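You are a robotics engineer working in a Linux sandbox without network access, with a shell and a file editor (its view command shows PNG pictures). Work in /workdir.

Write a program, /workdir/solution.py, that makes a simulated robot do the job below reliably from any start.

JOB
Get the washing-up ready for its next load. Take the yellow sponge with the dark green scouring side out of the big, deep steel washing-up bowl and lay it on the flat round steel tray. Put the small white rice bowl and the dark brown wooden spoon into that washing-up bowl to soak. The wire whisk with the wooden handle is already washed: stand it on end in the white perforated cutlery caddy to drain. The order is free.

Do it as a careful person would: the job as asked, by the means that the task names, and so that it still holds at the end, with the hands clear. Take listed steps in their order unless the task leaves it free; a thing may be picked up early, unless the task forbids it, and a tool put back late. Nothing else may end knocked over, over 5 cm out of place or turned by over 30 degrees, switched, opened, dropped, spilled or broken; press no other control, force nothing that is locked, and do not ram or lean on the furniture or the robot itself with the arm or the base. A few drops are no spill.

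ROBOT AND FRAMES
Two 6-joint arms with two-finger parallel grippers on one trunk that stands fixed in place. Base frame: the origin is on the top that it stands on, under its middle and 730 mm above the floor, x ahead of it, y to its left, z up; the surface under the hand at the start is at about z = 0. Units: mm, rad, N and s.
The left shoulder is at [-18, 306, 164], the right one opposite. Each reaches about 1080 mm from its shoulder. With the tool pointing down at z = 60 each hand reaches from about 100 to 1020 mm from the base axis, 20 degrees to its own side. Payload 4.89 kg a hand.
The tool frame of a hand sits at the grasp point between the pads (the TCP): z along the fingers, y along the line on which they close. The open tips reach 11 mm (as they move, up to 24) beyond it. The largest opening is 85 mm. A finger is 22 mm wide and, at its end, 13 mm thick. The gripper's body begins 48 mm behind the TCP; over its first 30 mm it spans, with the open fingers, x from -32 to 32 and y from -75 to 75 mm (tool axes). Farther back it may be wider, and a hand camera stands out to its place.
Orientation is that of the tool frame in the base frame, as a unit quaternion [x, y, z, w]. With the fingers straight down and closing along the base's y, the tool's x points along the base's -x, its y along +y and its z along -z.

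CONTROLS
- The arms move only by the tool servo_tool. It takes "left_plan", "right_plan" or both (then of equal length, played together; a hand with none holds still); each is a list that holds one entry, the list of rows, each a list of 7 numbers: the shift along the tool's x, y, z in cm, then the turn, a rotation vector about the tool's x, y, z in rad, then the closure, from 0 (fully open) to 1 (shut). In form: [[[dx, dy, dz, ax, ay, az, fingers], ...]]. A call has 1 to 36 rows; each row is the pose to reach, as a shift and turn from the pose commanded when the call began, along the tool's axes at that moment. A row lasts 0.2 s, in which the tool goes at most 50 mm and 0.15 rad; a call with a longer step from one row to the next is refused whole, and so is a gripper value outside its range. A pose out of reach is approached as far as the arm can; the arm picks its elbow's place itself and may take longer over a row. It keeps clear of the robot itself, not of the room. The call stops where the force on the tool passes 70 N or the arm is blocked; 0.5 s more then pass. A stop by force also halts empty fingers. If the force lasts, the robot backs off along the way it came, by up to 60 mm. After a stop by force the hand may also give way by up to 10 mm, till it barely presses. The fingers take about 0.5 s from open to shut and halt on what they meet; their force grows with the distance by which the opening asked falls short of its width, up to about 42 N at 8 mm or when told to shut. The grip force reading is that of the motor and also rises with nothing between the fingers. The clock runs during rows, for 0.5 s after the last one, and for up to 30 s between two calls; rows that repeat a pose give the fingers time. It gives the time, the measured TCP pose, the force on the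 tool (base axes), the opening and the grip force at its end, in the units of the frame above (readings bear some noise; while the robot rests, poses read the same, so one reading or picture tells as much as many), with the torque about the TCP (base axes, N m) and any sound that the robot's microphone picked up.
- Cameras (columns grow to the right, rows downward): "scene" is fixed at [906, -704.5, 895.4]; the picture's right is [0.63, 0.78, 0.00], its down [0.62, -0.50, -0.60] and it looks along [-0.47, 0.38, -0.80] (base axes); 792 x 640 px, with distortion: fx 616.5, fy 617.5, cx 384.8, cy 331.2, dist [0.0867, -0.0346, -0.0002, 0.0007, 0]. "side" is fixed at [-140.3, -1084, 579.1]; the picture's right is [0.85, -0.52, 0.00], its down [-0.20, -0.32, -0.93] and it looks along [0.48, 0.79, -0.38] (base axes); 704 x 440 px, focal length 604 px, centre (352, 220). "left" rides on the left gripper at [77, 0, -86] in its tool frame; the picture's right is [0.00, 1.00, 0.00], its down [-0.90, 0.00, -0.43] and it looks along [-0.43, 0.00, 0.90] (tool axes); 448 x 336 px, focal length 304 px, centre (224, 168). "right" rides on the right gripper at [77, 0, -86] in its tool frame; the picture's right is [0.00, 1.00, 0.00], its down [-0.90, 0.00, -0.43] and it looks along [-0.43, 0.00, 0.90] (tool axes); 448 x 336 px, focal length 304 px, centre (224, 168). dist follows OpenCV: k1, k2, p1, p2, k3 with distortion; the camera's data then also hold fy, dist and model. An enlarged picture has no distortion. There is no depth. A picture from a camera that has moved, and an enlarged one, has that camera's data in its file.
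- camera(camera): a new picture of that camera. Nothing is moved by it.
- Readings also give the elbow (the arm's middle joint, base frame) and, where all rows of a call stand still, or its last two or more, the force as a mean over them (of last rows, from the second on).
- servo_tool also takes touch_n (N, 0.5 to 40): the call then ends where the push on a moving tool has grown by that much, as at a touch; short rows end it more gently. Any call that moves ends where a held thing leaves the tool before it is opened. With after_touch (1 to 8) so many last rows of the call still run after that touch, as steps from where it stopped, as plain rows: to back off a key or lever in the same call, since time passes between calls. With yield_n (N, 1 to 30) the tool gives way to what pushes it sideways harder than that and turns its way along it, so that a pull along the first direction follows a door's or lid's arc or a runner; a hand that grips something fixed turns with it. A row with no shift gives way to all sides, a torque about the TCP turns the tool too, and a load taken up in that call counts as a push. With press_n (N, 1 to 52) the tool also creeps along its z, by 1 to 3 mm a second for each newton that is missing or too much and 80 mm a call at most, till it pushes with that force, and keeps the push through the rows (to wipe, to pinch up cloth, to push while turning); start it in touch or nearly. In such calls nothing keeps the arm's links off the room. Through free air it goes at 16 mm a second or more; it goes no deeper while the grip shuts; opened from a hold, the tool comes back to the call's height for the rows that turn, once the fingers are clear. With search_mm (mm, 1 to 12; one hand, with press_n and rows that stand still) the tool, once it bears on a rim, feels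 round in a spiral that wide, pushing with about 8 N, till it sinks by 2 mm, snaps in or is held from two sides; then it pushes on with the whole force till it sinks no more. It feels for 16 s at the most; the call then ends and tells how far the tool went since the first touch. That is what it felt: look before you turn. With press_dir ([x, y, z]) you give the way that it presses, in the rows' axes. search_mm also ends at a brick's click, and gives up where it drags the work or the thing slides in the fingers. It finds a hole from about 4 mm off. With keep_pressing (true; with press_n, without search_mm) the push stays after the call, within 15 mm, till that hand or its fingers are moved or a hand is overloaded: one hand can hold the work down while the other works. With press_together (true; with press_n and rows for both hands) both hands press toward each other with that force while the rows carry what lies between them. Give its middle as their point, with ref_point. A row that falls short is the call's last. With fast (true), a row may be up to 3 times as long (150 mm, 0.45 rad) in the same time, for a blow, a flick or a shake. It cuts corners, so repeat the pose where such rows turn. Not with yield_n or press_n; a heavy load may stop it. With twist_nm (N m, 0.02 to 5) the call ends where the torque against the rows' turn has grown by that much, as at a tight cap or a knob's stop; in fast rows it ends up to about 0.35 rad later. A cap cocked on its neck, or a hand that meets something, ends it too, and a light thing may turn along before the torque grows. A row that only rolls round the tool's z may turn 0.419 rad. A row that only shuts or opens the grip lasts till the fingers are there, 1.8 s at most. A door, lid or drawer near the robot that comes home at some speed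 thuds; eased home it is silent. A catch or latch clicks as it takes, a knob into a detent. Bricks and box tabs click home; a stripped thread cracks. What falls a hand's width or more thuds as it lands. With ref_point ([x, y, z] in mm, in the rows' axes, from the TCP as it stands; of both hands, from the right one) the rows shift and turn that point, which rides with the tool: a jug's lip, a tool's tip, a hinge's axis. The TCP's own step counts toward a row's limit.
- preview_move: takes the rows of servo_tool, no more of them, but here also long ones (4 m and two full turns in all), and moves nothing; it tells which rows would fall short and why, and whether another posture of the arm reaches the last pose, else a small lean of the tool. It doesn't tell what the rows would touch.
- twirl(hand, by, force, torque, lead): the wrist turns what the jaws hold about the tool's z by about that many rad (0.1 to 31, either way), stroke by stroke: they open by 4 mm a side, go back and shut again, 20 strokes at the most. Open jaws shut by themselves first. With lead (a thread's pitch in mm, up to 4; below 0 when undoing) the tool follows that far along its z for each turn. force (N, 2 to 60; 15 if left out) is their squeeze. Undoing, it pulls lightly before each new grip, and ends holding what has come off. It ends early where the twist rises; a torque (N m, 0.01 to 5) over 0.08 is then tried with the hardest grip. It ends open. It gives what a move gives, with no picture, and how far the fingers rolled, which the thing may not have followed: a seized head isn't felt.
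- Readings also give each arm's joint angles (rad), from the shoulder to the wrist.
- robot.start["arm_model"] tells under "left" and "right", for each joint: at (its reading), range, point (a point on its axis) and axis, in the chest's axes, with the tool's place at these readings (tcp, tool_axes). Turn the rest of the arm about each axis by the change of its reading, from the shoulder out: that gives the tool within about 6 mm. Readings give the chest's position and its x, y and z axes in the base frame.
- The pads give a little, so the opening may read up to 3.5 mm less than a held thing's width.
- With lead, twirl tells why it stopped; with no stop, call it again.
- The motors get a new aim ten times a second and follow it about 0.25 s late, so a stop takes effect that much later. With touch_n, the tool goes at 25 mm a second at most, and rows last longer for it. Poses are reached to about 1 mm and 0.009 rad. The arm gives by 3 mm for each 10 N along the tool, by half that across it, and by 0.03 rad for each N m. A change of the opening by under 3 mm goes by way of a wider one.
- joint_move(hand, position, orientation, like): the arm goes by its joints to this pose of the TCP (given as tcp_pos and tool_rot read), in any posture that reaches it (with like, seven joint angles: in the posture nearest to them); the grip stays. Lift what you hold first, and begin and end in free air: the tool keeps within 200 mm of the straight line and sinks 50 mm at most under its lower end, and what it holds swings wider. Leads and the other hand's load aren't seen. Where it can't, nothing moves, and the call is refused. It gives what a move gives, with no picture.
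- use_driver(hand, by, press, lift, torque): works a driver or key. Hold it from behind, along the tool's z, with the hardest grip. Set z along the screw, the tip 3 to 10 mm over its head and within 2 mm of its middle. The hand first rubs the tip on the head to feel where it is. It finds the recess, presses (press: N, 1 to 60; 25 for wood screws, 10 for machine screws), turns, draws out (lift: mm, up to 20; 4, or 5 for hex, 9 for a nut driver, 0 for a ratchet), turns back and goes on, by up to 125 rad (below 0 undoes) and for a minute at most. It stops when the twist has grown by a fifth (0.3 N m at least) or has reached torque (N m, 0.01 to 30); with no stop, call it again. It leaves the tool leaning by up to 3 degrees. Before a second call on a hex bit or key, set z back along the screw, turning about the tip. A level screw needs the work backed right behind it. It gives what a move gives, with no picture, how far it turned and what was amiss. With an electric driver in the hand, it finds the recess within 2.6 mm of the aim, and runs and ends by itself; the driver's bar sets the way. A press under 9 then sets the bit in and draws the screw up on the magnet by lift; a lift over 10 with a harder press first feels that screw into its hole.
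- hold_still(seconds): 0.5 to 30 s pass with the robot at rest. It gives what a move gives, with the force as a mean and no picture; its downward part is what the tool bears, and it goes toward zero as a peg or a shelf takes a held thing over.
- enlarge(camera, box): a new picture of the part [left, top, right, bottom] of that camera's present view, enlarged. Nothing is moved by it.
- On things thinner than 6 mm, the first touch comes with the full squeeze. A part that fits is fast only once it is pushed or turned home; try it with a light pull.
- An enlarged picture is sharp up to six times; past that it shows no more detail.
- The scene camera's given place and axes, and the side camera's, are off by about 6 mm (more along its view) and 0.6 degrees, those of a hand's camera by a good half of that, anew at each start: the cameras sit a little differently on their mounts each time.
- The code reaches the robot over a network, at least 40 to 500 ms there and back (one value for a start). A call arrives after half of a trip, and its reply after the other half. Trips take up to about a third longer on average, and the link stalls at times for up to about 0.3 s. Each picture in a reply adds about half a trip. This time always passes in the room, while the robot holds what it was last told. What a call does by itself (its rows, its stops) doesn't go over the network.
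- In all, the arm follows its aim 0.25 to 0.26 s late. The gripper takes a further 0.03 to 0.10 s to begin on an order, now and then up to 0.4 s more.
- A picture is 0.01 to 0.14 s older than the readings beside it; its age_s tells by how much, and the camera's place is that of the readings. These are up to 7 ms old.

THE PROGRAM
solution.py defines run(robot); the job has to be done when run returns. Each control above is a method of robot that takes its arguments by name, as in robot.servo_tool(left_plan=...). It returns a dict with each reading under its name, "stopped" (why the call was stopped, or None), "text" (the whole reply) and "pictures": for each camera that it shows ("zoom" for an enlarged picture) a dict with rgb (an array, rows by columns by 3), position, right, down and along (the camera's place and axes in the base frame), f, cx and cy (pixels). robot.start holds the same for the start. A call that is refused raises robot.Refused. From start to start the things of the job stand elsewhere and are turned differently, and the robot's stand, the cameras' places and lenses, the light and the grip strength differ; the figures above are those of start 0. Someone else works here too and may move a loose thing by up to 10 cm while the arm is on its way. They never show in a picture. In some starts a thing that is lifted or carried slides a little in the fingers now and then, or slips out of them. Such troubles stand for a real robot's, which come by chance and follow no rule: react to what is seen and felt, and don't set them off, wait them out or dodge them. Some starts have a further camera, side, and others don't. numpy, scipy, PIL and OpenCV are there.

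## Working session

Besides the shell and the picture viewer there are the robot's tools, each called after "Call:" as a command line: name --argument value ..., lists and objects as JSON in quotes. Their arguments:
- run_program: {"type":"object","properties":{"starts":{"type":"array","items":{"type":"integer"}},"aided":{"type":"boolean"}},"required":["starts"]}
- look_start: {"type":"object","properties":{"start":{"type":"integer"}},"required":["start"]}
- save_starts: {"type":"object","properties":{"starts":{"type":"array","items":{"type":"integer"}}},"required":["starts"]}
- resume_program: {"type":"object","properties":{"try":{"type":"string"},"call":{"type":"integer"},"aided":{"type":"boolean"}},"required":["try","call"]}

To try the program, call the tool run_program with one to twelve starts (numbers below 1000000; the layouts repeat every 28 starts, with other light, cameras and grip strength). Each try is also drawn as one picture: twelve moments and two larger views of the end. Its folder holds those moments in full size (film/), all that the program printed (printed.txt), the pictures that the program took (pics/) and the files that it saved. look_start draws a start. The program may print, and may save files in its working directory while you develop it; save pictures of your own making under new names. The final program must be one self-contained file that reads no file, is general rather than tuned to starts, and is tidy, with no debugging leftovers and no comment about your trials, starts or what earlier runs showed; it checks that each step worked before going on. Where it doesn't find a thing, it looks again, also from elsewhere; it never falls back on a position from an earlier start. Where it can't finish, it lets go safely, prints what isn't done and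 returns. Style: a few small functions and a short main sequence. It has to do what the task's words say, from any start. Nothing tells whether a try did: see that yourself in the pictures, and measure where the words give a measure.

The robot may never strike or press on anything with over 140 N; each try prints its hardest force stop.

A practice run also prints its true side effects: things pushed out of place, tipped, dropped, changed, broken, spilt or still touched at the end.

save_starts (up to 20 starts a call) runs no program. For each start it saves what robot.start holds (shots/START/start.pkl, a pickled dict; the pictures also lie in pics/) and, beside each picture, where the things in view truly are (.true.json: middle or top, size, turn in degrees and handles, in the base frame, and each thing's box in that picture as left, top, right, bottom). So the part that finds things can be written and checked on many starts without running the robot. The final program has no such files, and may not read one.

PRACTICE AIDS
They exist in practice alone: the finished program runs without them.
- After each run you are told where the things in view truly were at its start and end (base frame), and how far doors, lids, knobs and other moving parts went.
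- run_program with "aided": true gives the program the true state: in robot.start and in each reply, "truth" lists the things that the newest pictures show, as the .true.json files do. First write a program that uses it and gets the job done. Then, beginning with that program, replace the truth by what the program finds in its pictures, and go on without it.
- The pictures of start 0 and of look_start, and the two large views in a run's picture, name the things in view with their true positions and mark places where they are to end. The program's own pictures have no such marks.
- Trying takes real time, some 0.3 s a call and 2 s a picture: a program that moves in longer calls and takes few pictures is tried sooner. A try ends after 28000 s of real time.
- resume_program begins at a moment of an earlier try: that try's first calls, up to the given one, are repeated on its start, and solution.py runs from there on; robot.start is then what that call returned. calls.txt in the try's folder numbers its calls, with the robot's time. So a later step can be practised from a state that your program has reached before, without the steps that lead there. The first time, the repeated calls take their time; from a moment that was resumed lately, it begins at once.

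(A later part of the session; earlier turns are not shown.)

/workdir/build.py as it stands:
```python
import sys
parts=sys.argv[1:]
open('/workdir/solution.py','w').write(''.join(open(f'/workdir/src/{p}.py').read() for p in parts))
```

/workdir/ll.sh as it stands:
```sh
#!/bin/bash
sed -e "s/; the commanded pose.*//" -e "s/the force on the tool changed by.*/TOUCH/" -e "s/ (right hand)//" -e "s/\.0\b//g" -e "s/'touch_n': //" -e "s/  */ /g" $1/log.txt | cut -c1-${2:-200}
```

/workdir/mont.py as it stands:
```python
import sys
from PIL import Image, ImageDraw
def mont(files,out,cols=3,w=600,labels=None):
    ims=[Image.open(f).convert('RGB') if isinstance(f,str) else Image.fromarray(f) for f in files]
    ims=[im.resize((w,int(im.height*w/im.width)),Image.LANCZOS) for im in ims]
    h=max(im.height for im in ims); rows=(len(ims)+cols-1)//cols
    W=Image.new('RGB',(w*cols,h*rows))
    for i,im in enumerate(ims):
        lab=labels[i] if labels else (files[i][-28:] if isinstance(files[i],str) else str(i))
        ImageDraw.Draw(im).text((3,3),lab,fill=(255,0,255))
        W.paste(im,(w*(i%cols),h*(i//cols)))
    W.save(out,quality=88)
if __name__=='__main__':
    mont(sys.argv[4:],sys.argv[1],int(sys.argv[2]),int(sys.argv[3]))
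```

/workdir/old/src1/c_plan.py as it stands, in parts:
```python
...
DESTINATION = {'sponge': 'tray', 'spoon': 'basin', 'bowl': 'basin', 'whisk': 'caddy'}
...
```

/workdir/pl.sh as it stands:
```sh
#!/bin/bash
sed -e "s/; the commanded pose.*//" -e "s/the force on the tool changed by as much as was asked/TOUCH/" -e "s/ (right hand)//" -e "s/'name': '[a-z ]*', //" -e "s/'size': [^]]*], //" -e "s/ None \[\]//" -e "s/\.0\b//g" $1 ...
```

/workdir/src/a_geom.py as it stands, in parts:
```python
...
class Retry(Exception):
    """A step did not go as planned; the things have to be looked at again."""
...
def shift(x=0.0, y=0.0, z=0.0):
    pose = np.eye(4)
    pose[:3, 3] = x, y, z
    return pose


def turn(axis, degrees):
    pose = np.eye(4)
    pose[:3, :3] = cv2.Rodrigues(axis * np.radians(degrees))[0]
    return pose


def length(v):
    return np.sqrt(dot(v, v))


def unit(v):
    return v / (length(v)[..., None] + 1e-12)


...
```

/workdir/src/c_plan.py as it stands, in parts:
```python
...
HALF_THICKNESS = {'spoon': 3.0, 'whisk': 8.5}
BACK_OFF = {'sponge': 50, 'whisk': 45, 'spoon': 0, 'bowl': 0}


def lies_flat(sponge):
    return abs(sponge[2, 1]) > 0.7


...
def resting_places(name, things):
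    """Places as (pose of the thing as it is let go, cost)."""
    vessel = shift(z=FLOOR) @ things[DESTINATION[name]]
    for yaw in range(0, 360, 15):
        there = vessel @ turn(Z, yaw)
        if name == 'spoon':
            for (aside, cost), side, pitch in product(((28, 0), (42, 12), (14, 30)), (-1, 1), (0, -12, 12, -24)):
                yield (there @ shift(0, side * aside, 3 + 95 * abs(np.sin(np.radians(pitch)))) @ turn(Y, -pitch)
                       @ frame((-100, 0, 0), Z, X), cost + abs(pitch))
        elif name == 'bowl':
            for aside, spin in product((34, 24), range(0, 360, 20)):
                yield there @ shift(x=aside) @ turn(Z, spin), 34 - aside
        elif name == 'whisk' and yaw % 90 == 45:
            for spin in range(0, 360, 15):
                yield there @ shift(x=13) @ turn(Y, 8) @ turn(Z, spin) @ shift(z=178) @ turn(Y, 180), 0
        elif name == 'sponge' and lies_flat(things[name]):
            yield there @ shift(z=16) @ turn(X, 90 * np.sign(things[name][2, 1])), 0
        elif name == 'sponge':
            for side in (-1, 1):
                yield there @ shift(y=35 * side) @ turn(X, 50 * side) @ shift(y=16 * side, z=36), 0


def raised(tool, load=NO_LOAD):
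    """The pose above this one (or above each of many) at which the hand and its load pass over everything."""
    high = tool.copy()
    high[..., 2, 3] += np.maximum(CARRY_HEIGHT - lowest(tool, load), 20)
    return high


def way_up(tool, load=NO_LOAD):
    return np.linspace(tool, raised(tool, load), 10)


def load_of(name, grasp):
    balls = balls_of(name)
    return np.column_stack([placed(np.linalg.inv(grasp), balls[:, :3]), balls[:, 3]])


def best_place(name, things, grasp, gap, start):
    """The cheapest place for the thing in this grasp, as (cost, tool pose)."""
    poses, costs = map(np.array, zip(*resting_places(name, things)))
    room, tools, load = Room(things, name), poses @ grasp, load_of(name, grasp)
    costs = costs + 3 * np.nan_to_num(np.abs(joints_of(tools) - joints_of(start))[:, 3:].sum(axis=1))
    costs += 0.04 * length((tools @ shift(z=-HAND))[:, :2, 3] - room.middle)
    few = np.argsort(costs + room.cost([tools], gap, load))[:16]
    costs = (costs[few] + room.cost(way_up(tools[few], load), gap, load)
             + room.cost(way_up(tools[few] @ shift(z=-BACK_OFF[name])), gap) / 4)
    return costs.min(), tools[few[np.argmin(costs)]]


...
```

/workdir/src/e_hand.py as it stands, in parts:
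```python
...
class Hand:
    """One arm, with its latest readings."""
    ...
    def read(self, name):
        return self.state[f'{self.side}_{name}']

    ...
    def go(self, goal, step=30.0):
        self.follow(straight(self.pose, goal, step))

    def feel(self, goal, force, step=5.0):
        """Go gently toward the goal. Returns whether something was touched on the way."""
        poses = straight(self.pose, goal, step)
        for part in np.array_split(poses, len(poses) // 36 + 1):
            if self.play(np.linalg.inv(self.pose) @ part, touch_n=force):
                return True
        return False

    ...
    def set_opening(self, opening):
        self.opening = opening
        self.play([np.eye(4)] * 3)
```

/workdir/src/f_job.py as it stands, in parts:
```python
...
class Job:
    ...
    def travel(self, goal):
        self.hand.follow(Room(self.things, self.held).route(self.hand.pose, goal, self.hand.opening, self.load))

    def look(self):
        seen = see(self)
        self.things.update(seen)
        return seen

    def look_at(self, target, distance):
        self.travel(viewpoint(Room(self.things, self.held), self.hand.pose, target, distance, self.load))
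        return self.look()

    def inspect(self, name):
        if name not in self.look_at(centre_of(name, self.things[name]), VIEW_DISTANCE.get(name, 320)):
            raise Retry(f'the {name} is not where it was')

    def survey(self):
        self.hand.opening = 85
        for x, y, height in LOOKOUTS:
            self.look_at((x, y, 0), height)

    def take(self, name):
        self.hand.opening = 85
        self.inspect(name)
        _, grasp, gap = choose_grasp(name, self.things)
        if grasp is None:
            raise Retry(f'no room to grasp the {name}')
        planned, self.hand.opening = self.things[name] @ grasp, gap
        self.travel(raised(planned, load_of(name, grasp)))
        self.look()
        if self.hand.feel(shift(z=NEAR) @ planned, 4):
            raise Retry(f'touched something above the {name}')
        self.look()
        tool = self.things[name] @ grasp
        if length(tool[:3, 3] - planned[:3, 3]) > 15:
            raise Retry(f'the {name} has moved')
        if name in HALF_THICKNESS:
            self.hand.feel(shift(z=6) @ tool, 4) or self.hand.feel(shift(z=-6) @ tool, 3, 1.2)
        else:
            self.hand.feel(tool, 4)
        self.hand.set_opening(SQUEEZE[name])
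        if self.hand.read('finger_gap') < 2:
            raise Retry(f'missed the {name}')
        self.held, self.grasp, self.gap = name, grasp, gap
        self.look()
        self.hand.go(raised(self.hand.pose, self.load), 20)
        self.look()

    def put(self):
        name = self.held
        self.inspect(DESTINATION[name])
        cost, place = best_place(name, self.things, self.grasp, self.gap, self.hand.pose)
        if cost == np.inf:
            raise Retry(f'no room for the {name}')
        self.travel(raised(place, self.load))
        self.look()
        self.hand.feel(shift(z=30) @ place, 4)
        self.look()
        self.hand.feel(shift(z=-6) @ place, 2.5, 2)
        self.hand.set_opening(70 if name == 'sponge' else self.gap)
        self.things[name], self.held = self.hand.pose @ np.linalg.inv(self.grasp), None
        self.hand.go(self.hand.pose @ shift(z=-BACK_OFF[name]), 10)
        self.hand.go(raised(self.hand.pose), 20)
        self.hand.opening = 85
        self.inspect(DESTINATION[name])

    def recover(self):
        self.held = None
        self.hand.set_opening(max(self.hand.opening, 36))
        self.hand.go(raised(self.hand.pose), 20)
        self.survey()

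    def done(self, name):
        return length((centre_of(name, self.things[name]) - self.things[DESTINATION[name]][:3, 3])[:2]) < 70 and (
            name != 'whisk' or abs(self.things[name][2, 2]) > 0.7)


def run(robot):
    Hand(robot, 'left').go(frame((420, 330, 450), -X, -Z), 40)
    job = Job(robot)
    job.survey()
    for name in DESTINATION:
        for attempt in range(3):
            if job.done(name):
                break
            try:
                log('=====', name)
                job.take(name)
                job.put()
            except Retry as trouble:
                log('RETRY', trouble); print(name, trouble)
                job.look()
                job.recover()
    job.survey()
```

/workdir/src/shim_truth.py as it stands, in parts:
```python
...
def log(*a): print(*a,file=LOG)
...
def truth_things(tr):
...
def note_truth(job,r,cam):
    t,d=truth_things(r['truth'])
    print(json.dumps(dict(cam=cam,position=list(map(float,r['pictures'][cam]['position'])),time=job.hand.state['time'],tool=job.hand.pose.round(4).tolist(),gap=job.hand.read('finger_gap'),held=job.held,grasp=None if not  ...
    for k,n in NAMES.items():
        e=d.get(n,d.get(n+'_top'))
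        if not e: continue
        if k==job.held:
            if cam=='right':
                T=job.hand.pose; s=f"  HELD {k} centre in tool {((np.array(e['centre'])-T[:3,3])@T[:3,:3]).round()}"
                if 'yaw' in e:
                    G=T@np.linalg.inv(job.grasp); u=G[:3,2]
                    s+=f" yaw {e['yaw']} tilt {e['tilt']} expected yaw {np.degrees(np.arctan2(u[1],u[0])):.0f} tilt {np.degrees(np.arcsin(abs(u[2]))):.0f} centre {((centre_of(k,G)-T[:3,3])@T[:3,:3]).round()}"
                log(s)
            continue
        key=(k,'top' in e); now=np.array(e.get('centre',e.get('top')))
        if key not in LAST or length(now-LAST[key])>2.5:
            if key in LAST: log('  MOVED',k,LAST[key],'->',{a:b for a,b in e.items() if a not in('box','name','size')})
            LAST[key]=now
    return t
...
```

Call:
run_program --starts '[10,11,19,22]' --aided true

```text
start 10: the program ran to its end; ended at 88 s after 35 calls; force stops 0; side effects: none; picture: runs/011_start10/film.png
truly, at the start (base frame, mm): scouring sponge middle [645.0, -421.0, 41.0]; round steel tray top [585.0, -100.0, 3.0], turned -90.0 degrees; rice bowl middle [227.0, -324.0, 31.0], turned -178.0 degrees; steel washing bowl top [595.0, -427.0, 3.0], turned -90.0 degrees; wooden eating spoon middle [300.0, -130.0, 4.0], turned -90.0 degrees; wire egg whisk middle [395.0, -368.0, 9.0], turned -85.0 degrees; cutlery caddy top [308.0, -476.0, 2.0], turned 111.0 degrees; chopping board middle [516.0, -893.0, 160.0], turned 0.0 degrees; chopping board middle [525.0, -893.0, 160.0], turned 0.0 degrees; plastic cup middle [400.0, -650.0, 56.0], turned -90.0 degrees; round steel tray middle [585.0, -100.0, 20.0], turned -90.0 degrees; cutlery caddy middle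 [306.0, -471.0, 54.0], turned 110.0 degrees
truly, at the end (base frame, mm): scouring sponge middle [645.0, -421.0, 41.0]; round steel tray top [585.0, -100.0, 3.0], turned -90.0 degrees; rice bowl middle [227.0, -324.0, 31.0], turned -178.0 degrees; steel washing bowl top [595.0, -427.0, 3.0], turned -90.0 degrees; wooden eating spoon middle [300.0, -130.0, 4.0], turned -90.0 degrees; wire egg whisk middle [301.0, -495.0, 76.0], turned 68.0 degrees; cutlery caddy top [306.0, -482.0, 2.0], turned 112.0 degrees; cutlery caddy middle [304.0, -478.0, 54.0], turned 111.0 degrees; plastic cup middle [400.0, -650.0, 56.0], turned -90.0 degrees; steel washing bowl middle [595.0, -407.0, 69.0], turned -90.0 degrees; olive oil bottle middle [595.0, 355.0, 144.0], turned 90.0 degrees; measuring jug middle [500.0, 220.0, 73.0], turned 60.0 degrees

start 11: the program ran to its end; ended at 98 s after 35 calls; force stops 0; side effects: none; picture: runs/011_start11/film.png
truly, at the start (base frame, mm): scouring sponge middle [595.0, -471.0, 41.0]; round steel tray top [535.0, -150.0, 3.0], turned -90.0 degrees; rice bowl middle [72.0, -158.0, 31.0], turned -113.0 degrees; steel washing bowl top [545.0, -477.0, 3.0], turned -90.0 degrees; wooden eating spoon middle [250.0, -180.0, 4.0], turned -90.0 degrees; wire egg whisk middle [298.0, -187.0, 9.0], turned -91.0 degrees; cutlery caddy top [299.0, -445.0, 2.0], turned 11.0 degrees; measuring jug middle [450.0, 170.0, 73.0], turned 60.0 degrees; round steel tray middle [535.0, -150.0, 20.0], turned -90.0 degrees; lid middle [545.0, 305.0, 282.0], turned 90.0 degrees; plastic cup middle [350.0, -700.0, 56.0], turned -90.0 degrees; steel washing bowl middle [545.0, -457.0, 69.0], turned -90.0 degrees
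truly, at the end (base frame, mm): scouring sponge middle [595.0, -471.0, 41.0]; round steel tray top [535.0, -150.0, 3.0], turned -90.0 degrees; rice bowl middle [72.0, -158.0, 31.0], turned -113.0 degrees; wooden eating spoon middle [250.0, -180.0, 4.0], turned -90.0 degrees; wire egg whisk middle [275.0, -482.0, 91.0], turned 57.0 degrees; cutlery caddy top [295.0, -451.0, 2.0], turned 12.0 degrees; cutlery caddy middle [300.0, -450.0, 54.0], turned 11.0 degrees; lid middle [545.0, 305.0, 282.0], turned 90.0 degrees; steel washing bowl middle [545.0, -457.0, 69.0], turned -90.0 degrees; plastic cup middle [350.0, -700.0, 56.0], turned -90.0 degrees; olive oil bottle middle [545.0, 305.0, 144.0], turned 90.0 degrees; measuring jug middle [450.0, 170.0, 73.0], turned 60.0 degrees; round steel tray middle [535.0, -150.0, 20.0], turned -90.0 degrees

start 19: the program ran to its end; ended at 96 s after 35 calls; force stops 0; side effects: none; picture: runs/011_start19/film.png
truly, at the start (base frame, mm): scouring sponge middle [645.0, -421.0, 41.0]; round steel tray top [585.0, -100.0, 3.0], turned -90.0 degrees; rice bowl middle [11.0, -211.0, 31.0], turned -62.0 degrees; steel washing bowl top [595.0, -427.0, 3.0], turned -90.0 degrees; wooden eating spoon middle [297.0, -94.0, 4.0], turned 92.0 degrees; wire egg whisk middle [356.0, -135.0, 9.0], turned -83.0 degrees; cutlery caddy top [282.0, -409.0, 2.0], turned 163.0 degrees; round steel tray middle [585.0, -100.0, 20.0], turned -90.0 degrees; plastic cup middle [400.0, -650.0, 56.0], turned -90.0 degrees; cutlery caddy middle [277.0, -408.0, 54.0], turned 162.0 degrees; steel washing bowl middle [595.0, -407.0, 69.0], turned -90.0 degrees; measuring jug middle [500.0, 220.0, 73.0], turned 60.0 degrees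; lid middle [595.0, 355.0, 282.0], turned 90.0 degrees
truly, at the end (base frame, mm): scouring sponge middle [645.0, -421.0, 41.0]; round steel tray top [585.0, -100.0, 3.0], turned -90.0 degrees; rice bowl middle [11.0, -211.0, 31.0], turned -62.0 degrees; steel washing bowl top [595.0, -427.0, 3.0], turned -90.0 degrees; wooden eating spoon middle [297.0, -94.0, 4.0], turned 92.0 degrees; wire egg whisk middle [321.0, -389.0, 92.0], turned -162.0 degrees; cutlery caddy top [288.0, -406.0, 2.0], turned 163.0 degrees; cutlery caddy middle [283.0, -405.0, 54.0], turned 162.0 degrees; lid middle [595.0, 355.0, 282.0], turned 90.0 degrees; steel washing bowl middle [595.0, -407.0, 69.0], turned -90.0 degrees; plastic cup middle [400.0, -650.0, 56.0], turned -90.0 degrees; olive oil bottle middle [595.0, 355.0, 144.0], turned 90.0 degrees; measuring jug middle [500.0, 220.0, 73.0], turned 60.0 degrees; round steel tray middle [585.0, -100.0, 20.0], turned -90.0 degrees

start 22: the program ran to its end; ended at 96 s after 35 calls; force stops 0; side effects: none; picture: runs/011_start22/film.png
truly, at the start (base frame, mm): scouring sponge middle [645.0, -421.0, 41.0]; round steel tray top [585.0, -100.0, 3.0], turned -90.0 degrees; rice bowl middle [-5.0, -169.0, 31.0], turned 127.0 degrees; steel washing bowl top [595.0, -427.0, 3.0], turned -90.0 degrees; wooden eating spoon middle [229.0, -296.0, 4.0], turned -85.0 degrees; wire egg whisk middle [375.0, -120.0, 9.0], turned -71.0 degrees; cutlery caddy top [359.0, -324.0, 2.0], turned 122.0 degrees; lid middle [595.0, 355.0, 282.0], turned 90.0 degrees; cutlery caddy middle [356.0, -320.0, 54.0], turned 121.0 degrees; measuring jug middle [500.0, 220.0, 73.0], turned 60.0 degrees; plastic cup middle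 [400.0, -650.0, 56.0], turned -90.0 degrees; round steel tray middle [585.0, -100.0, 20.0], turned -90.0 degrees; steel washing bowl middle [595.0, -407.0, 69.0], turned -90.0 degrees
truly, at the end (base frame, mm): scouring sponge middle [645.0, -421.0, 41.0]; round steel tray top [585.0, -100.0, 3.0], turned -90.0 degrees; rice bowl middle [-5.0, -169.0, 31.0], turned 127.0 degrees; wooden eating spoon middle [229.0, -296.0, 4.0], turned -85.0 degrees; wire egg whisk middle [320.0, -316.0, 92.0], turned 3.0 degrees; cutlery caddy top [355.0, -324.0, 2.0], turned 124.0 degrees; cutlery caddy middle [352.0, -320.0, 54.0], turned 123.0 degrees; lid middle [595.0, 355.0, 282.0], turned 90.0 degrees; steel washing bowl middle [595.0, -407.0, 69.0], turned -90.0 degrees; round steel tray middle [585.0, -100.0, 20.0], turned -90.0 degrees; olive oil bottle middle [595.0, 355.0, 144.0], turned 90.0 degrees; measuring jug middle [500.0, 220.0, 73.0], turned 60.0 degrees; plastic cup middle [400.0, -650.0, 56.0], turned -90.0 degrees
```

```bash
cd /workdir; for s in 10 11 19 22; do ./ll.sh runs/011_start$s | sed -n '/VARIANT/,$p' | grep -E "VAR|HELD|MOVED|END|TOUCH|droop" | sed -e "s/'name': '[a-z ]*', //g" -e "s/'size': [^]]*], //g" -e "s/, 'box.*//" -e "s/expected.*//"| cut -c1-130; done
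```

```text
VARIANT ('x', 26, 10)
droop -1.4962552629697972
 60.8 17 {1.5} [291.5, -512.4, 170.8] F [-0.7, -0.1, 0.2] gap 17.5 29 stopped in row 11: TOUCH
 HELD whisk centre in tool [53. 2. 59.] yaw 68 tilt 80 
 MOVED caddy [ 306. -471. 54.] -> {'centre': [304, -477, 54], 'yaw': 110, 'tilt': 0, 'foot_top_z': [0, 107]}
 MOVED whisk [ 395. -368. 9.] -> {'centre': [301, -495, 76], 'yaw': 68, 'tilt': 55, 'foot_top_z': [-2, 155]}
END {'centre': [301, -495, 76], 'yaw': 68, 'tilt': 55, 'foot_top_z': [-2, 155]} {'top': [306, -482, 2], 'yaw
END {'centre': [301, -495, 76], 'yaw': 68, 'tilt': 55, 'foot_top_z': [-2, 155]} {'top': [306, -482, 2], 'yaw
VARIANT ('x', 31, 7)
droop -0.7721017011920914
 68.2 17 {1.5} [279.1, -474.7, 157.1] F [-0.4, -0.7, 0.4] gap 17.5 39 stopped in row 12: TOUCH
 HELD whisk centre in tool [43. 2. 50.] yaw 57 tilt 82 
 MOVED caddy [ 304. -444. 54.] -> {'centre': [300, -450, 54], 'yaw': 11, 'tilt': 0, 'foot_top_z': [0, 107]}
 MOVED whisk [ 298. -187. 9.] -> {'centre': [275, -482, 91], 'yaw': 57, 'tilt': 82, 'foot_top_z': [2, 181]}
END {'centre': [275, -482, 91], 'yaw': 57, 'tilt': 82, 'foot_top_z': [2, 181]} {'top': [295, -451, 2], 'yaw'
END {'centre': [275, -482, 91], 'yaw': 57, 'tilt': 82, 'foot_top_z': [2, 181]} {'top': [295, -451, 2], 'yaw'
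VARIANT ('y', 26, 10)
droop -1.4889978510817263
 65.7 16 {1.5} [321.4, -370.8, 156.4] F [-0.1, 0.1, -0.1] gap 17.5 21.4 stopped in row 7: TOUCH
 HELD whisk centre in tool [43. 1. 51.] yaw -162 tilt 88 
 MOVED caddy [ 277. -408. 54.] -> {'centre': [283, -405, 54], 'yaw': 162, 'tilt': 0, 'foot_top_z': [0, 107]}
 MOVED whisk [ 356. -135. 9.] -> {'centre': [321, -389, 92], 'yaw': -162, 'tilt': 88, 'foot_top_z': [2, 182]}
END {'centre': [321, -389, 92], 'yaw': -162, 'tilt': 88, 'foot_top_z': [2, 182]} {'top': [288, -406, 2], 'ya
END {'centre': [321, -389, 92], 'yaw': -162, 'tilt': 88, 'foot_top_z': [2, 182]} {'top': [288, -406, 2], 'ya
VARIANT ('y', 31, 7)
droop -2.076464529345509
 66.4 16 {1.5} [314.4, -299.2, 156.7] F [-0.6, -0.4, 0] gap 17.7 34.9 stopped in row 9: TOUCH
 HELD whisk centre in tool [43. 1. 52.] yaw 3 tilt 88 
 MOVED caddy [ 356. -320. 54.] -> {'centre': [352, -320, 54], 'yaw': 123, 'tilt': 0, 'foot_top_z': [0, 107]}
 MOVED whisk [ 375. -120. 9.] -> {'centre': [320, -316, 92], 'yaw': 3, 'tilt': 88, 'foot_top_z': [2, 182]}
END {'centre': [320, -316, 92], 'yaw': 3, 'tilt': 88, 'foot_top_z': [2, 182]} {'top': [355, -324, 2], 'yaw':
END {'centre': [320, -316, 92], 'yaw': 3, 'tilt': 88, 'foot_top_z': [2, 182]} {'top': [355, -324, 2], 'yaw':
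```

```bash
cd /workdir
sed -n 28,42p runs/009_start1/calls.txt | cut -c1-150
cat > src/exp.py <<'EOF'

def run(robot):
    hand=Hand(robot,'right'); hand.opening=12
    c=robot.camera(camera='scene')['pictures']['scene']
    d=np.array([570,-100,50.])-c['position']; u=c['cx']+c['f']*(d@c['right'])/(d@c['along']); v=c['cy']+c['f']*(d@c['down'])/(d@c['along'])
    def snap():
        r=robot.enlarge(camera='scene',box=[u-80,v-65,u+80,v+65]); log(truth_things(r['truth'])[1].get('scouring sponge'))
        robot.camera(camera='right')
    snap(); hand.set_opening(70); snap()
    start=hand.pose
    for k in (25,50): hand.go(start@shift(z=-k),10); snap()
    hand.go(raised(hand.pose),20); snap()
EOF
python3 build.py a_geom b_arm c_plan e_hand f_job shim_truth exp
```

```text
28 63.8 s servo_tool
29 65.8 s servo_tool
30 69.0 s servo_tool
31 69.0 s camera
32 71.7 s servo_tool
33 71.8 s camera
34 75.0 s servo_tool
35 75.0 s camera
36 80.3 s servo_tool
37 80.3 s camera
38 82.9 s servo_tool
39 84.5 s servo_tool
40 85.9 s servo_tool
41 86.0 s camera
42 88.6 s servo_tool
```

Call:
resume_program --try "009_start1" --call 26 --aided true

```text
start 1: the program ran to its end; ended at 68 s after 15 calls; force stops 0; side effects: none; picture: runs/012_start1/film.png
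truly, at the start (base frame, mm): scouring sponge middle [645.0, -421.0, 41.0]; round steel tray top [585.0, -100.0, 3.0], turned -90.0 degrees; rice bowl middle [130.0, -232.0, 31.0], turned -177.0 degrees; steel washing bowl top [595.0, -427.0, 3.0], turned -90.0 degrees; wooden eating spoon middle [253.0, -43.0, 4.0], turned -132.0 degrees; wire egg whisk middle [380.0, -129.0, 9.0], turned 90.0 degrees; cutlery caddy top [326.0, -461.0, 2.0], turned 69.0 degrees; plastic cup middle [400.0, -650.0, 56.0], turned -90.0 degrees; chopping board middle [515.0, -893.0, 160.0], turned 0.0 degrees; cutlery caddy middle [328.0, -456.0, 54.0], turned 68.0 degrees; chopping board middle [525.0, -893.0, 160.0], turned 0.0 degrees; round steel tray middle [585.0, -100.0, 20.0], turned -90.0 degrees; steel washing bowl middle [595.0, -407.0, 69.0], turned -90.0 degrees; lid middle [595.0, 355.0, 282.0], turned 90.0 degrees
truly, at the end (base frame, mm): scouring sponge middle [571.0, -97.0, 40.0]; round steel tray top [585.0, -100.0, 3.0], turned -90.0 degrees; rice bowl middle [130.0, -232.0, 31.0], turned -177.0 degrees; steel washing bowl top [595.0, -427.0, 3.0], turned -90.0 degrees; wooden eating spoon middle [253.0, -43.0, 4.0], turned -132.0 degrees; wire egg whisk middle [380.0, -129.0, 9.0], turned 90.0 degrees; cutlery caddy top [326.0, -461.0, 2.0], turned 69.0 degrees; round steel tray middle [585.0, -100.0, 20.0], turned -90.0 degrees; lid middle [595.0, 355.0, 282.0], turned 90.0 degrees; measuring jug middle [500.0, 220.0, 73.0], turned 60.0 degrees; steel washing bowl middle [595.0, -407.0, 69.0], turned -90.0 degrees; olive oil bottle middle [595.0, 355.0, 144.0], turned 90.0 degrees; spray bottle trigger middle [198.0, 542.0, 225.0], turned to -0.0 degrees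 (shut 0.0, open 20.0); mug middle [780.0, 182.0, 48.0], turned -90.0 degrees; cutlery caddy middle [328.0, -456.0, 54.0], turned 68.0 degrees
truly, parts that move: spray bottle trigger turns from 0 (shut) to 20 (open) degrees: -0 at the start, -0 to -0 on the way, -0 at the end
```

```bash
cd /workdir && sed -n 24,28p runs/009_start1/calls.txt; d=$(ls -d runs/012*); ./ll.sh $d 250; python3 mont.py /tmp/m.jpg 5 380 $d/pics/*zoom.png $(ls $d/pics/*right.png | tail -5)
```

```text
24 55.9 s servo_tool
25 55.9 s camera
26 60.1 s servo_tool
27 61.7 s servo_tool
28 63.8 s servo_tool
{'name': 'scouring sponge', 'centre': [607, -99, 38], 'corners': [[646, -154, 31], [646, -42, 29], [576, -42, 55], [577, -156, 56]], 'top_z': 76}
 61.8 3 [572, -99.1, 58.2] F [-0.3, 0.1, -0.3] gap 70 0.1 
{'name': 'scouring sponge', 'centre': [592, -99, 34], 'corners': [[631, -156, 39], [631, -42, 38], [557, -44, 41], [557, -156, 41]], 'top_z': 64}
 63.5 4 [553.2, -100.5, 73] F [0.3, 0.5, -0.3] gap 70 0 
{'name': 'scouring sponge', 'centre': [581, -100, 38], 'corners': [[622, -154, 37], [618, -41, 36], [546, -45, 49], [550, -158, 49]], 'top_z': 71}
 65.1 4 [534.6, -98.2, 91] F [-0.9, -0.1, 0] gap 70 0.1 
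{'name': 'scouring sponge', 'centre': [560, -98, 43], 'corners': [[599, -153, 29], [595, -40, 27], [531, -42, 64], [535, -155, 67]], 'top_z': 83}
 67.3 7 [532.1, -98.4, 204.1] F [0, -0.8, 0.4] gap 70 0 
{'name': 'scouring sponge', 'centre': [571, -97, 40], 'corners': [[595, -153, 33], [586, -38, 19], [561, -40, 20], [570, -155, 61]], 'top_z': 76}
```

View /tmp/m.jpg

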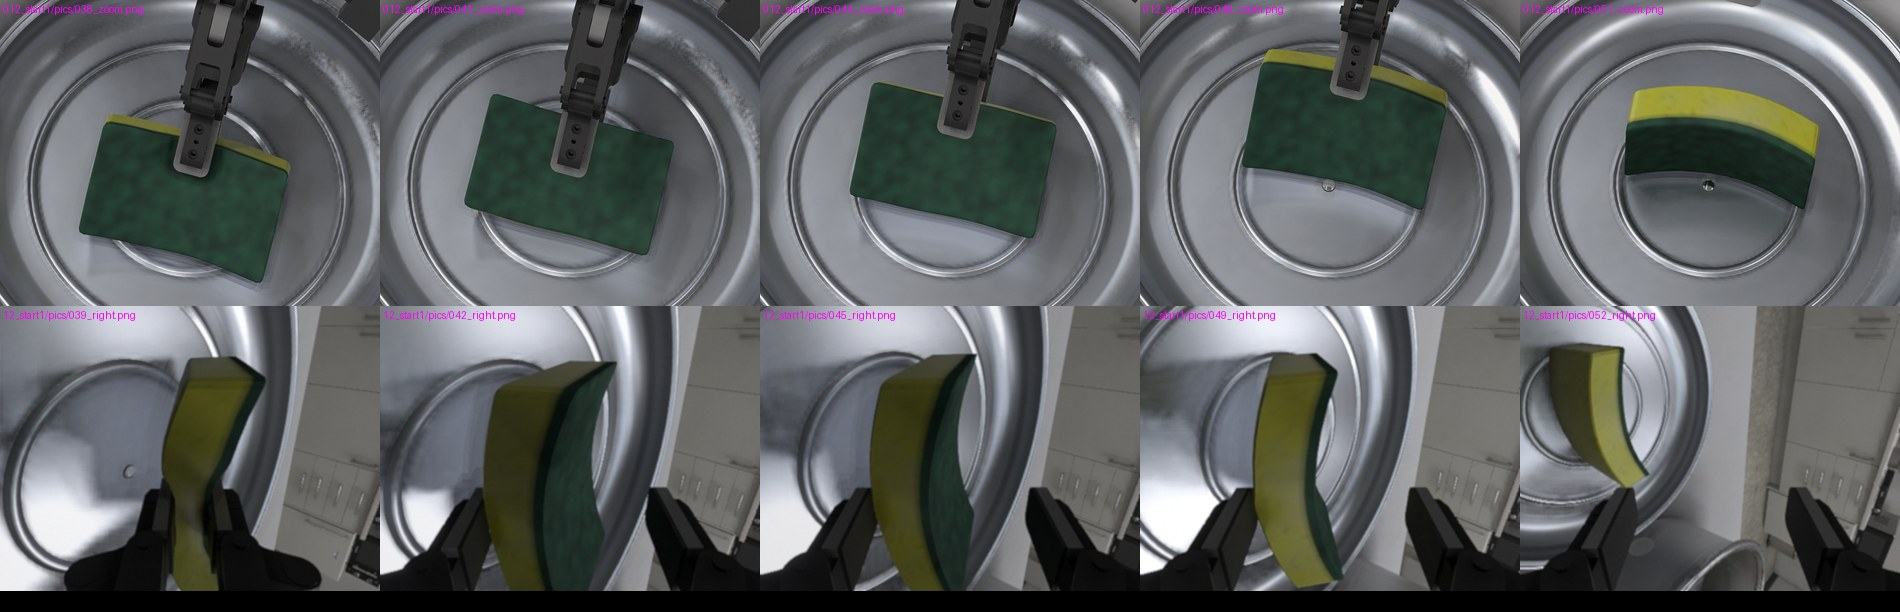

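```bash
cd /workdir && python3 - <<'EOF'
p='/workdir/src/exp.py'; t=open(p).read()
t=t.replace("snap(); hand.set_opening(70); snap()","hand.set_opening(75); snap()")
t=t.replace("    for k in (25,50): hand.go(start@shift(z=-k),10); snap()\n","""    side=-np.sign(start[2,1])
    for k in (.5,1): hand.go(start@shift(y=12*side*k,z=-8*k)@turn(X,-30*side*k),10); snap()
""")
open(p,'w').write(t)
EOF
python3 build.py a_geom b_arm c_plan e_hand f_job shim_truth exp
```

```text
(no output)
```

Call:
resume_program --try "009_start1" --call 26 --aided true

```text
start 1: the program ran to its end; ended at 68 s after 13 calls; force stops 0; side effects: none; picture: runs/013_start1/film.png
truly, at the start (base frame, mm): scouring sponge middle [645.0, -421.0, 41.0]; round steel tray top [585.0, -100.0, 3.0], turned -90.0 degrees; rice bowl middle [130.0, -232.0, 31.0], turned -177.0 degrees; steel washing bowl top [595.0, -427.0, 3.0], turned -90.0 degrees; wooden eating spoon middle [253.0, -43.0, 4.0], turned -132.0 degrees; wire egg whisk middle [380.0, -129.0, 9.0], turned 90.0 degrees; cutlery caddy top [326.0, -461.0, 2.0], turned 69.0 degrees; plastic cup middle [400.0, -650.0, 56.0], turned -90.0 degrees; chopping board middle [515.0, -893.0, 160.0], turned 0.0 degrees; cutlery caddy middle [328.0, -456.0, 54.0], turned 68.0 degrees; chopping board middle [525.0, -893.0, 160.0], turned 0.0 degrees; round steel tray middle [585.0, -100.0, 20.0], turned -90.0 degrees; steel washing bowl middle [595.0, -407.0, 69.0], turned -90.0 degrees; lid middle [595.0, 355.0, 282.0], turned 90.0 degrees
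truly, at the end (base frame, mm): scouring sponge middle [584.0, -100.0, 24.0]; round steel tray top [585.0, -100.0, 3.0], turned -90.0 degrees; rice bowl middle [130.0, -232.0, 31.0], turned -177.0 degrees; steel washing bowl top [595.0, -427.0, 3.0], turned -90.0 degrees; wooden eating spoon middle [253.0, -43.0, 4.0], turned -132.0 degrees; wire egg whisk middle [380.0, -129.0, 9.0], turned 90.0 degrees; cutlery caddy top [326.0, -461.0, 2.0], turned 69.0 degrees; round steel tray middle [585.0, -100.0, 20.0], turned -90.0 degrees; lid middle [595.0, 355.0, 282.0], turned 90.0 degrees; steel washing bowl middle [595.0, -407.0, 69.0], turned -90.0 degrees; measuring jug middle [500.0, 220.0, 73.0], turned 60.0 degrees; olive oil bottle middle [595.0, 355.0, 144.0], turned 90.0 degrees; spray bottle trigger middle [198.0, 542.0, 225.0], turned to -0.0 degrees (shut 0.0, open 20.0); mug middle [780.0, 182.0, 48.0], turned -90.0 degrees
truly, parts that move: spray bottle trigger turns from 0 (shut) to 20 (open) degrees: -0 at the start, -0 to -0 on the way, -0 at the end
```

```bash
cd /workdir && d=$(ls -d runs/013*); ./ll.sh $d 250; python3 mont.py /tmp/m.jpg 4 330 $d/pics/*zoom.png $(ls $d/pics/*right.png | tail -4)
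```

```text
 61.6 3 [572.1, -99.2, 58.2] F [0, -0.3, 0.1] gap 74.8 0 
{'name': 'scouring sponge', 'centre': [591, -99, 33], 'corners': [[629, -156, 39], [629, -42, 39], [556, -44, 39], [556, -156, 39]], 'top_z': 62}
 63.3 4 [564.7, -100.4, 56.1] F [-0.6, -0.5, -0.4] gap 74.8 0.1 
{'name': 'scouring sponge', 'centre': [584, -100, 24], 'corners': [[619, -156, 42], [618, -42, 42], [549, -44, 42], [549, -158, 42]], 'top_z': 43}
 64.9 4 [558.9, -98.6, 54.4] F [-0.9, -0.1, 0.2] gap 74.8 0.1 
{'name': 'scouring sponge', 'centre': [584, -100, 24], 'corners': [[619, -156, 42], [618, -42, 42], [549, -44, 42], [549, -158, 42]], 'top_z': 43}
 67.5 9 [557.9, -98, 195.3] F [0.2, 0.5, -0.8] gap 74.8 0 
{'name': 'scouring sponge', 'centre': [584, -100, 24], 'corners': [[619, -156, 42], [618, -42, 42], [549, -44, 42], [549, -158, 42]], 'top_z': 43}
```

View /tmp/m.jpg

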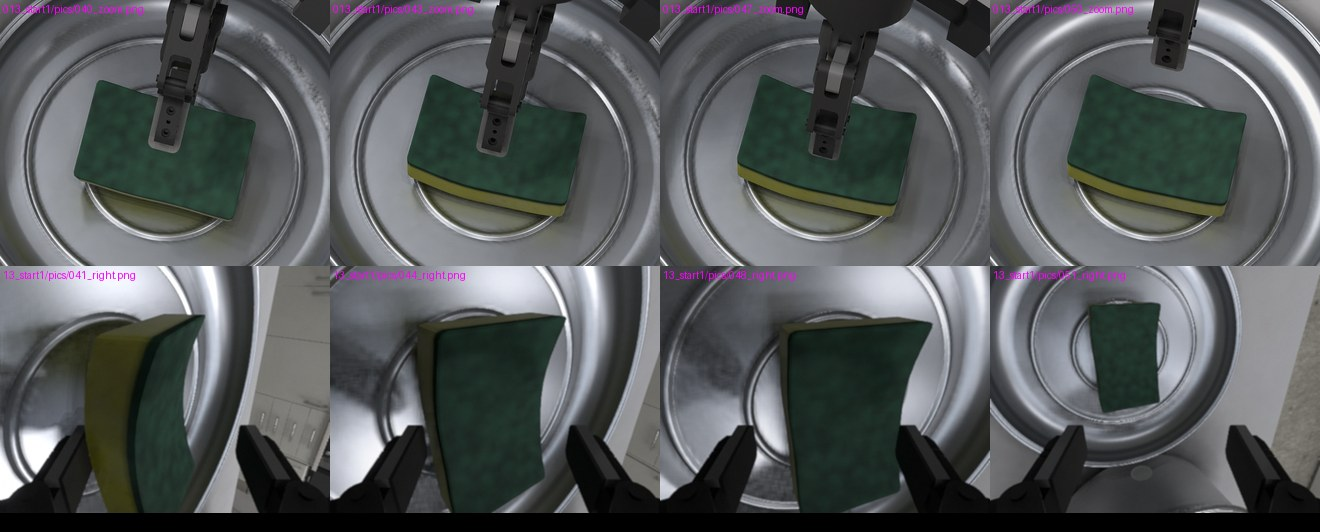

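```bash
cd /workdir
python3 - <<'EOF'
p='/workdir/src/c_plan.py'; t=open(p).read()
t=t.replace("BACK_OFF = {'sponge': 50, 'whisk': 45, 'spoon': 0, 'bowl': 0}\n","")
t=t.replace("""            for spin in range(0, 360, 15):
                yield there @ shift(x=13) @ turn(Y, 8) @ turn(Z, spin) @ shift(z=178) @ turn(Y, 180), 0
""","""            for spin in range(0, 360, 15):
                yield there @ turn(Y, 5.5) @ turn(Z, spin) @ shift(z=178) @ turn(Y, 180), abs(spin % 180 - 90) / 5
""")
t=t.replace('''def raised(tool''','''def seated(name, tool, grasp):
    """Where the hand lets go. The whisk's foot skids if it falls at all, so it is first leant into its corner."""
    if name != 'whisk':
        return tool
    return shift(*33 * unit((tool @ np.linalg.inv(grasp))[:3, 2] * (-1, -1, 0))) @ tool


def withdrawn(name, tool):
    """Where the open hand goes before it rises. It turns upright to let a leaning sponge slide off the finger."""
    if name == 'sponge' and abs(tool[2, 1]) > 0.5:
        side = np.sign(tool[2, 1])
        return tool @ shift(0, -12 * side, -8) @ turn(X, 30 * side)
    return tool @ shift(z=-45) if name == 'whisk' else tool


def raised(tool''')
t=t.replace("""    costs = (costs[few] + room.cost(way_up(tools[few], load), gap, load)
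             + room.cost(way_up(tools[few] @ shift(z=-BACK_OFF[name])), gap) / 4)
""","""    ends = np.array([seated(name, tool, grasp) for tool in tools[few]])
    leaving = np.concatenate([[ends], way_up(np.array([withdrawn(name, end) for end in ends]))])
    costs = costs[few] + room.cost(way_up(tools[few], load), gap, load) + room.cost(leaving, gap) / 2
""")
open(p,'w').write(t)
p='/workdir/src/f_job.py'; t=open(p).read()
a=t.index("    def put(self):"); b=t.index("    def done(self")
t=t[:a]+'''    def put(self):
        name = self.held
        if name == 'whisk':
            self.look_at(self.things['caddy'][:3, 3] + 100 * Z, 200)
        cost, place = best_place(name, self.things, self.grasp, self.gap, self.hand.pose)
        if cost == np.inf:
            raise Retry(f'no room for the {name}')
        planned = self.things[DESTINATION[name]]
        self.travel(raised(place, self.load))
        for height in (70, 12):
            self.look()
            if length((self.things[DESTINATION[name]] - planned)[:3, 3]) > 12:
                raise Retry(f'the {DESTINATION[name]} has moved')
            if self.hand.feel(shift(z=height) @ place, 4):
                raise Retry(f'the {name} touched something on its way down')
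        place = seated(name, place, self.grasp)
        self.hand.feel(shift(z=12) @ place, 4, 2.5)
        self.hand.feel(shift(z=-8) @ place, 2, 1.5)
        self.look()
        self.hand.set_opening(75 if name == 'sponge' else self.gap)
        self.things[name], self.held = self.hand.pose @ np.linalg.inv(self.grasp), None
        self.hand.go(withdrawn(name, self.hand.pose), 10)
        self.hand.go(raised(self.hand.pose), 20)
        self.hand.opening = 85
        self.inspect(DESTINATION[name])

    def recover(self):
        if self.hand.read('finger_gap') < 2 or not self.held:
            self.held = None
            self.hand.set_opening(max(self.hand.opening, 36))
        self.hand.go(raised(self.hand.pose, self.load), 20)
        if not self.held:
            self.survey()

'''+t[b:]
t=t.replace("""            if job.done(name):
                break""","""            if not job.held and job.done(name):
                break""").replace("""                job.take(name)
                job.put()""","""                job.held or job.take(name)
                job.put()""")
t=t.replace("""        self.travel(raised(planned, load_of(name, grasp)))
""","""        self.travel(raised(planned))
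""")
t=t.replace("""            name != 'whisk' or abs(self.things[name][2, 2]) > 0.7)""","""            name != 'whisk' or abs(self.things[name][2, 2]) > 0.7) and (name != 'sponge' or lies_flat(self.things[name]))""")
t=t.replace("log('RETRY', trouble); print(name, trouble)","log('RETRY', trouble); print(name, str(trouble)[:90])")
open(p,'w').write(t)
p='/workdir/src/shim_truth.py'; t=open(p).read()
t=t.replace("""                if 'yaw' in e:""","""                if 'yaw' in e and k!='bowl':""")
open(p,'w').write(t)
EOF
python3 plantest.py 0 3 5 7 13 25; python3 build.py a_geom b_arm c_plan e_hand f_job shim_truth
```

```text
0 sponge c14 t0 f28|t50 f20 r15 2s ; whisk c84 t35 f4|t55 f39 r21 1s ; spoon c70 t24 f37|t12 f17 r11 3s ; bowl c49 t10 f50|t10 f12 r29 2s d52
3 sponge c16 t0 f23|t50 f26 r18 0s ; whisk c13 t35 f33|t54 f20 r21 1s ; spoon c67 t24 f28|t12 f17 r13 1s ; bowl c48 t10 f27|t10 f12 r32 3s d51
5 sponge c14 t0 f23|t50 f27 r19 0s ; whisk c70 t46 f8|t44 f40 r22 1s ; spoon c43 t0 f38|t24 f24 r14 1s ; bowl c48 t10 f19|t10 f12 r30 2s d51
7 sponge c14 t0 f23|t50 f27 r19 0s ; whisk c105 t0 f11|t94 f5 r30 1s ; spoon c42 t0 f38|t24 f15 r11 1s ; bowl c50 t10 f20|t10 f12 r37 2s d51
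13 sponge c14 t0 f23|t50 f27 r19 0s ; whisk c19 t25 f19|t65 f22 r22 1s ; spoon c98 t24 f17|t0 f16 r15 1s ; bowl c48 t10 f67|t10 f12 r16 2s d52
25 sponge c14 t0 f23|t50 f19 r22 1s ; whisk c46 t0 f20|t91 f23 r23 1s ; spoon c44 t0 f38|t24 f24 r17 2s ; bowl c48 t10 f47|t10 f12 r21 2s d51
```

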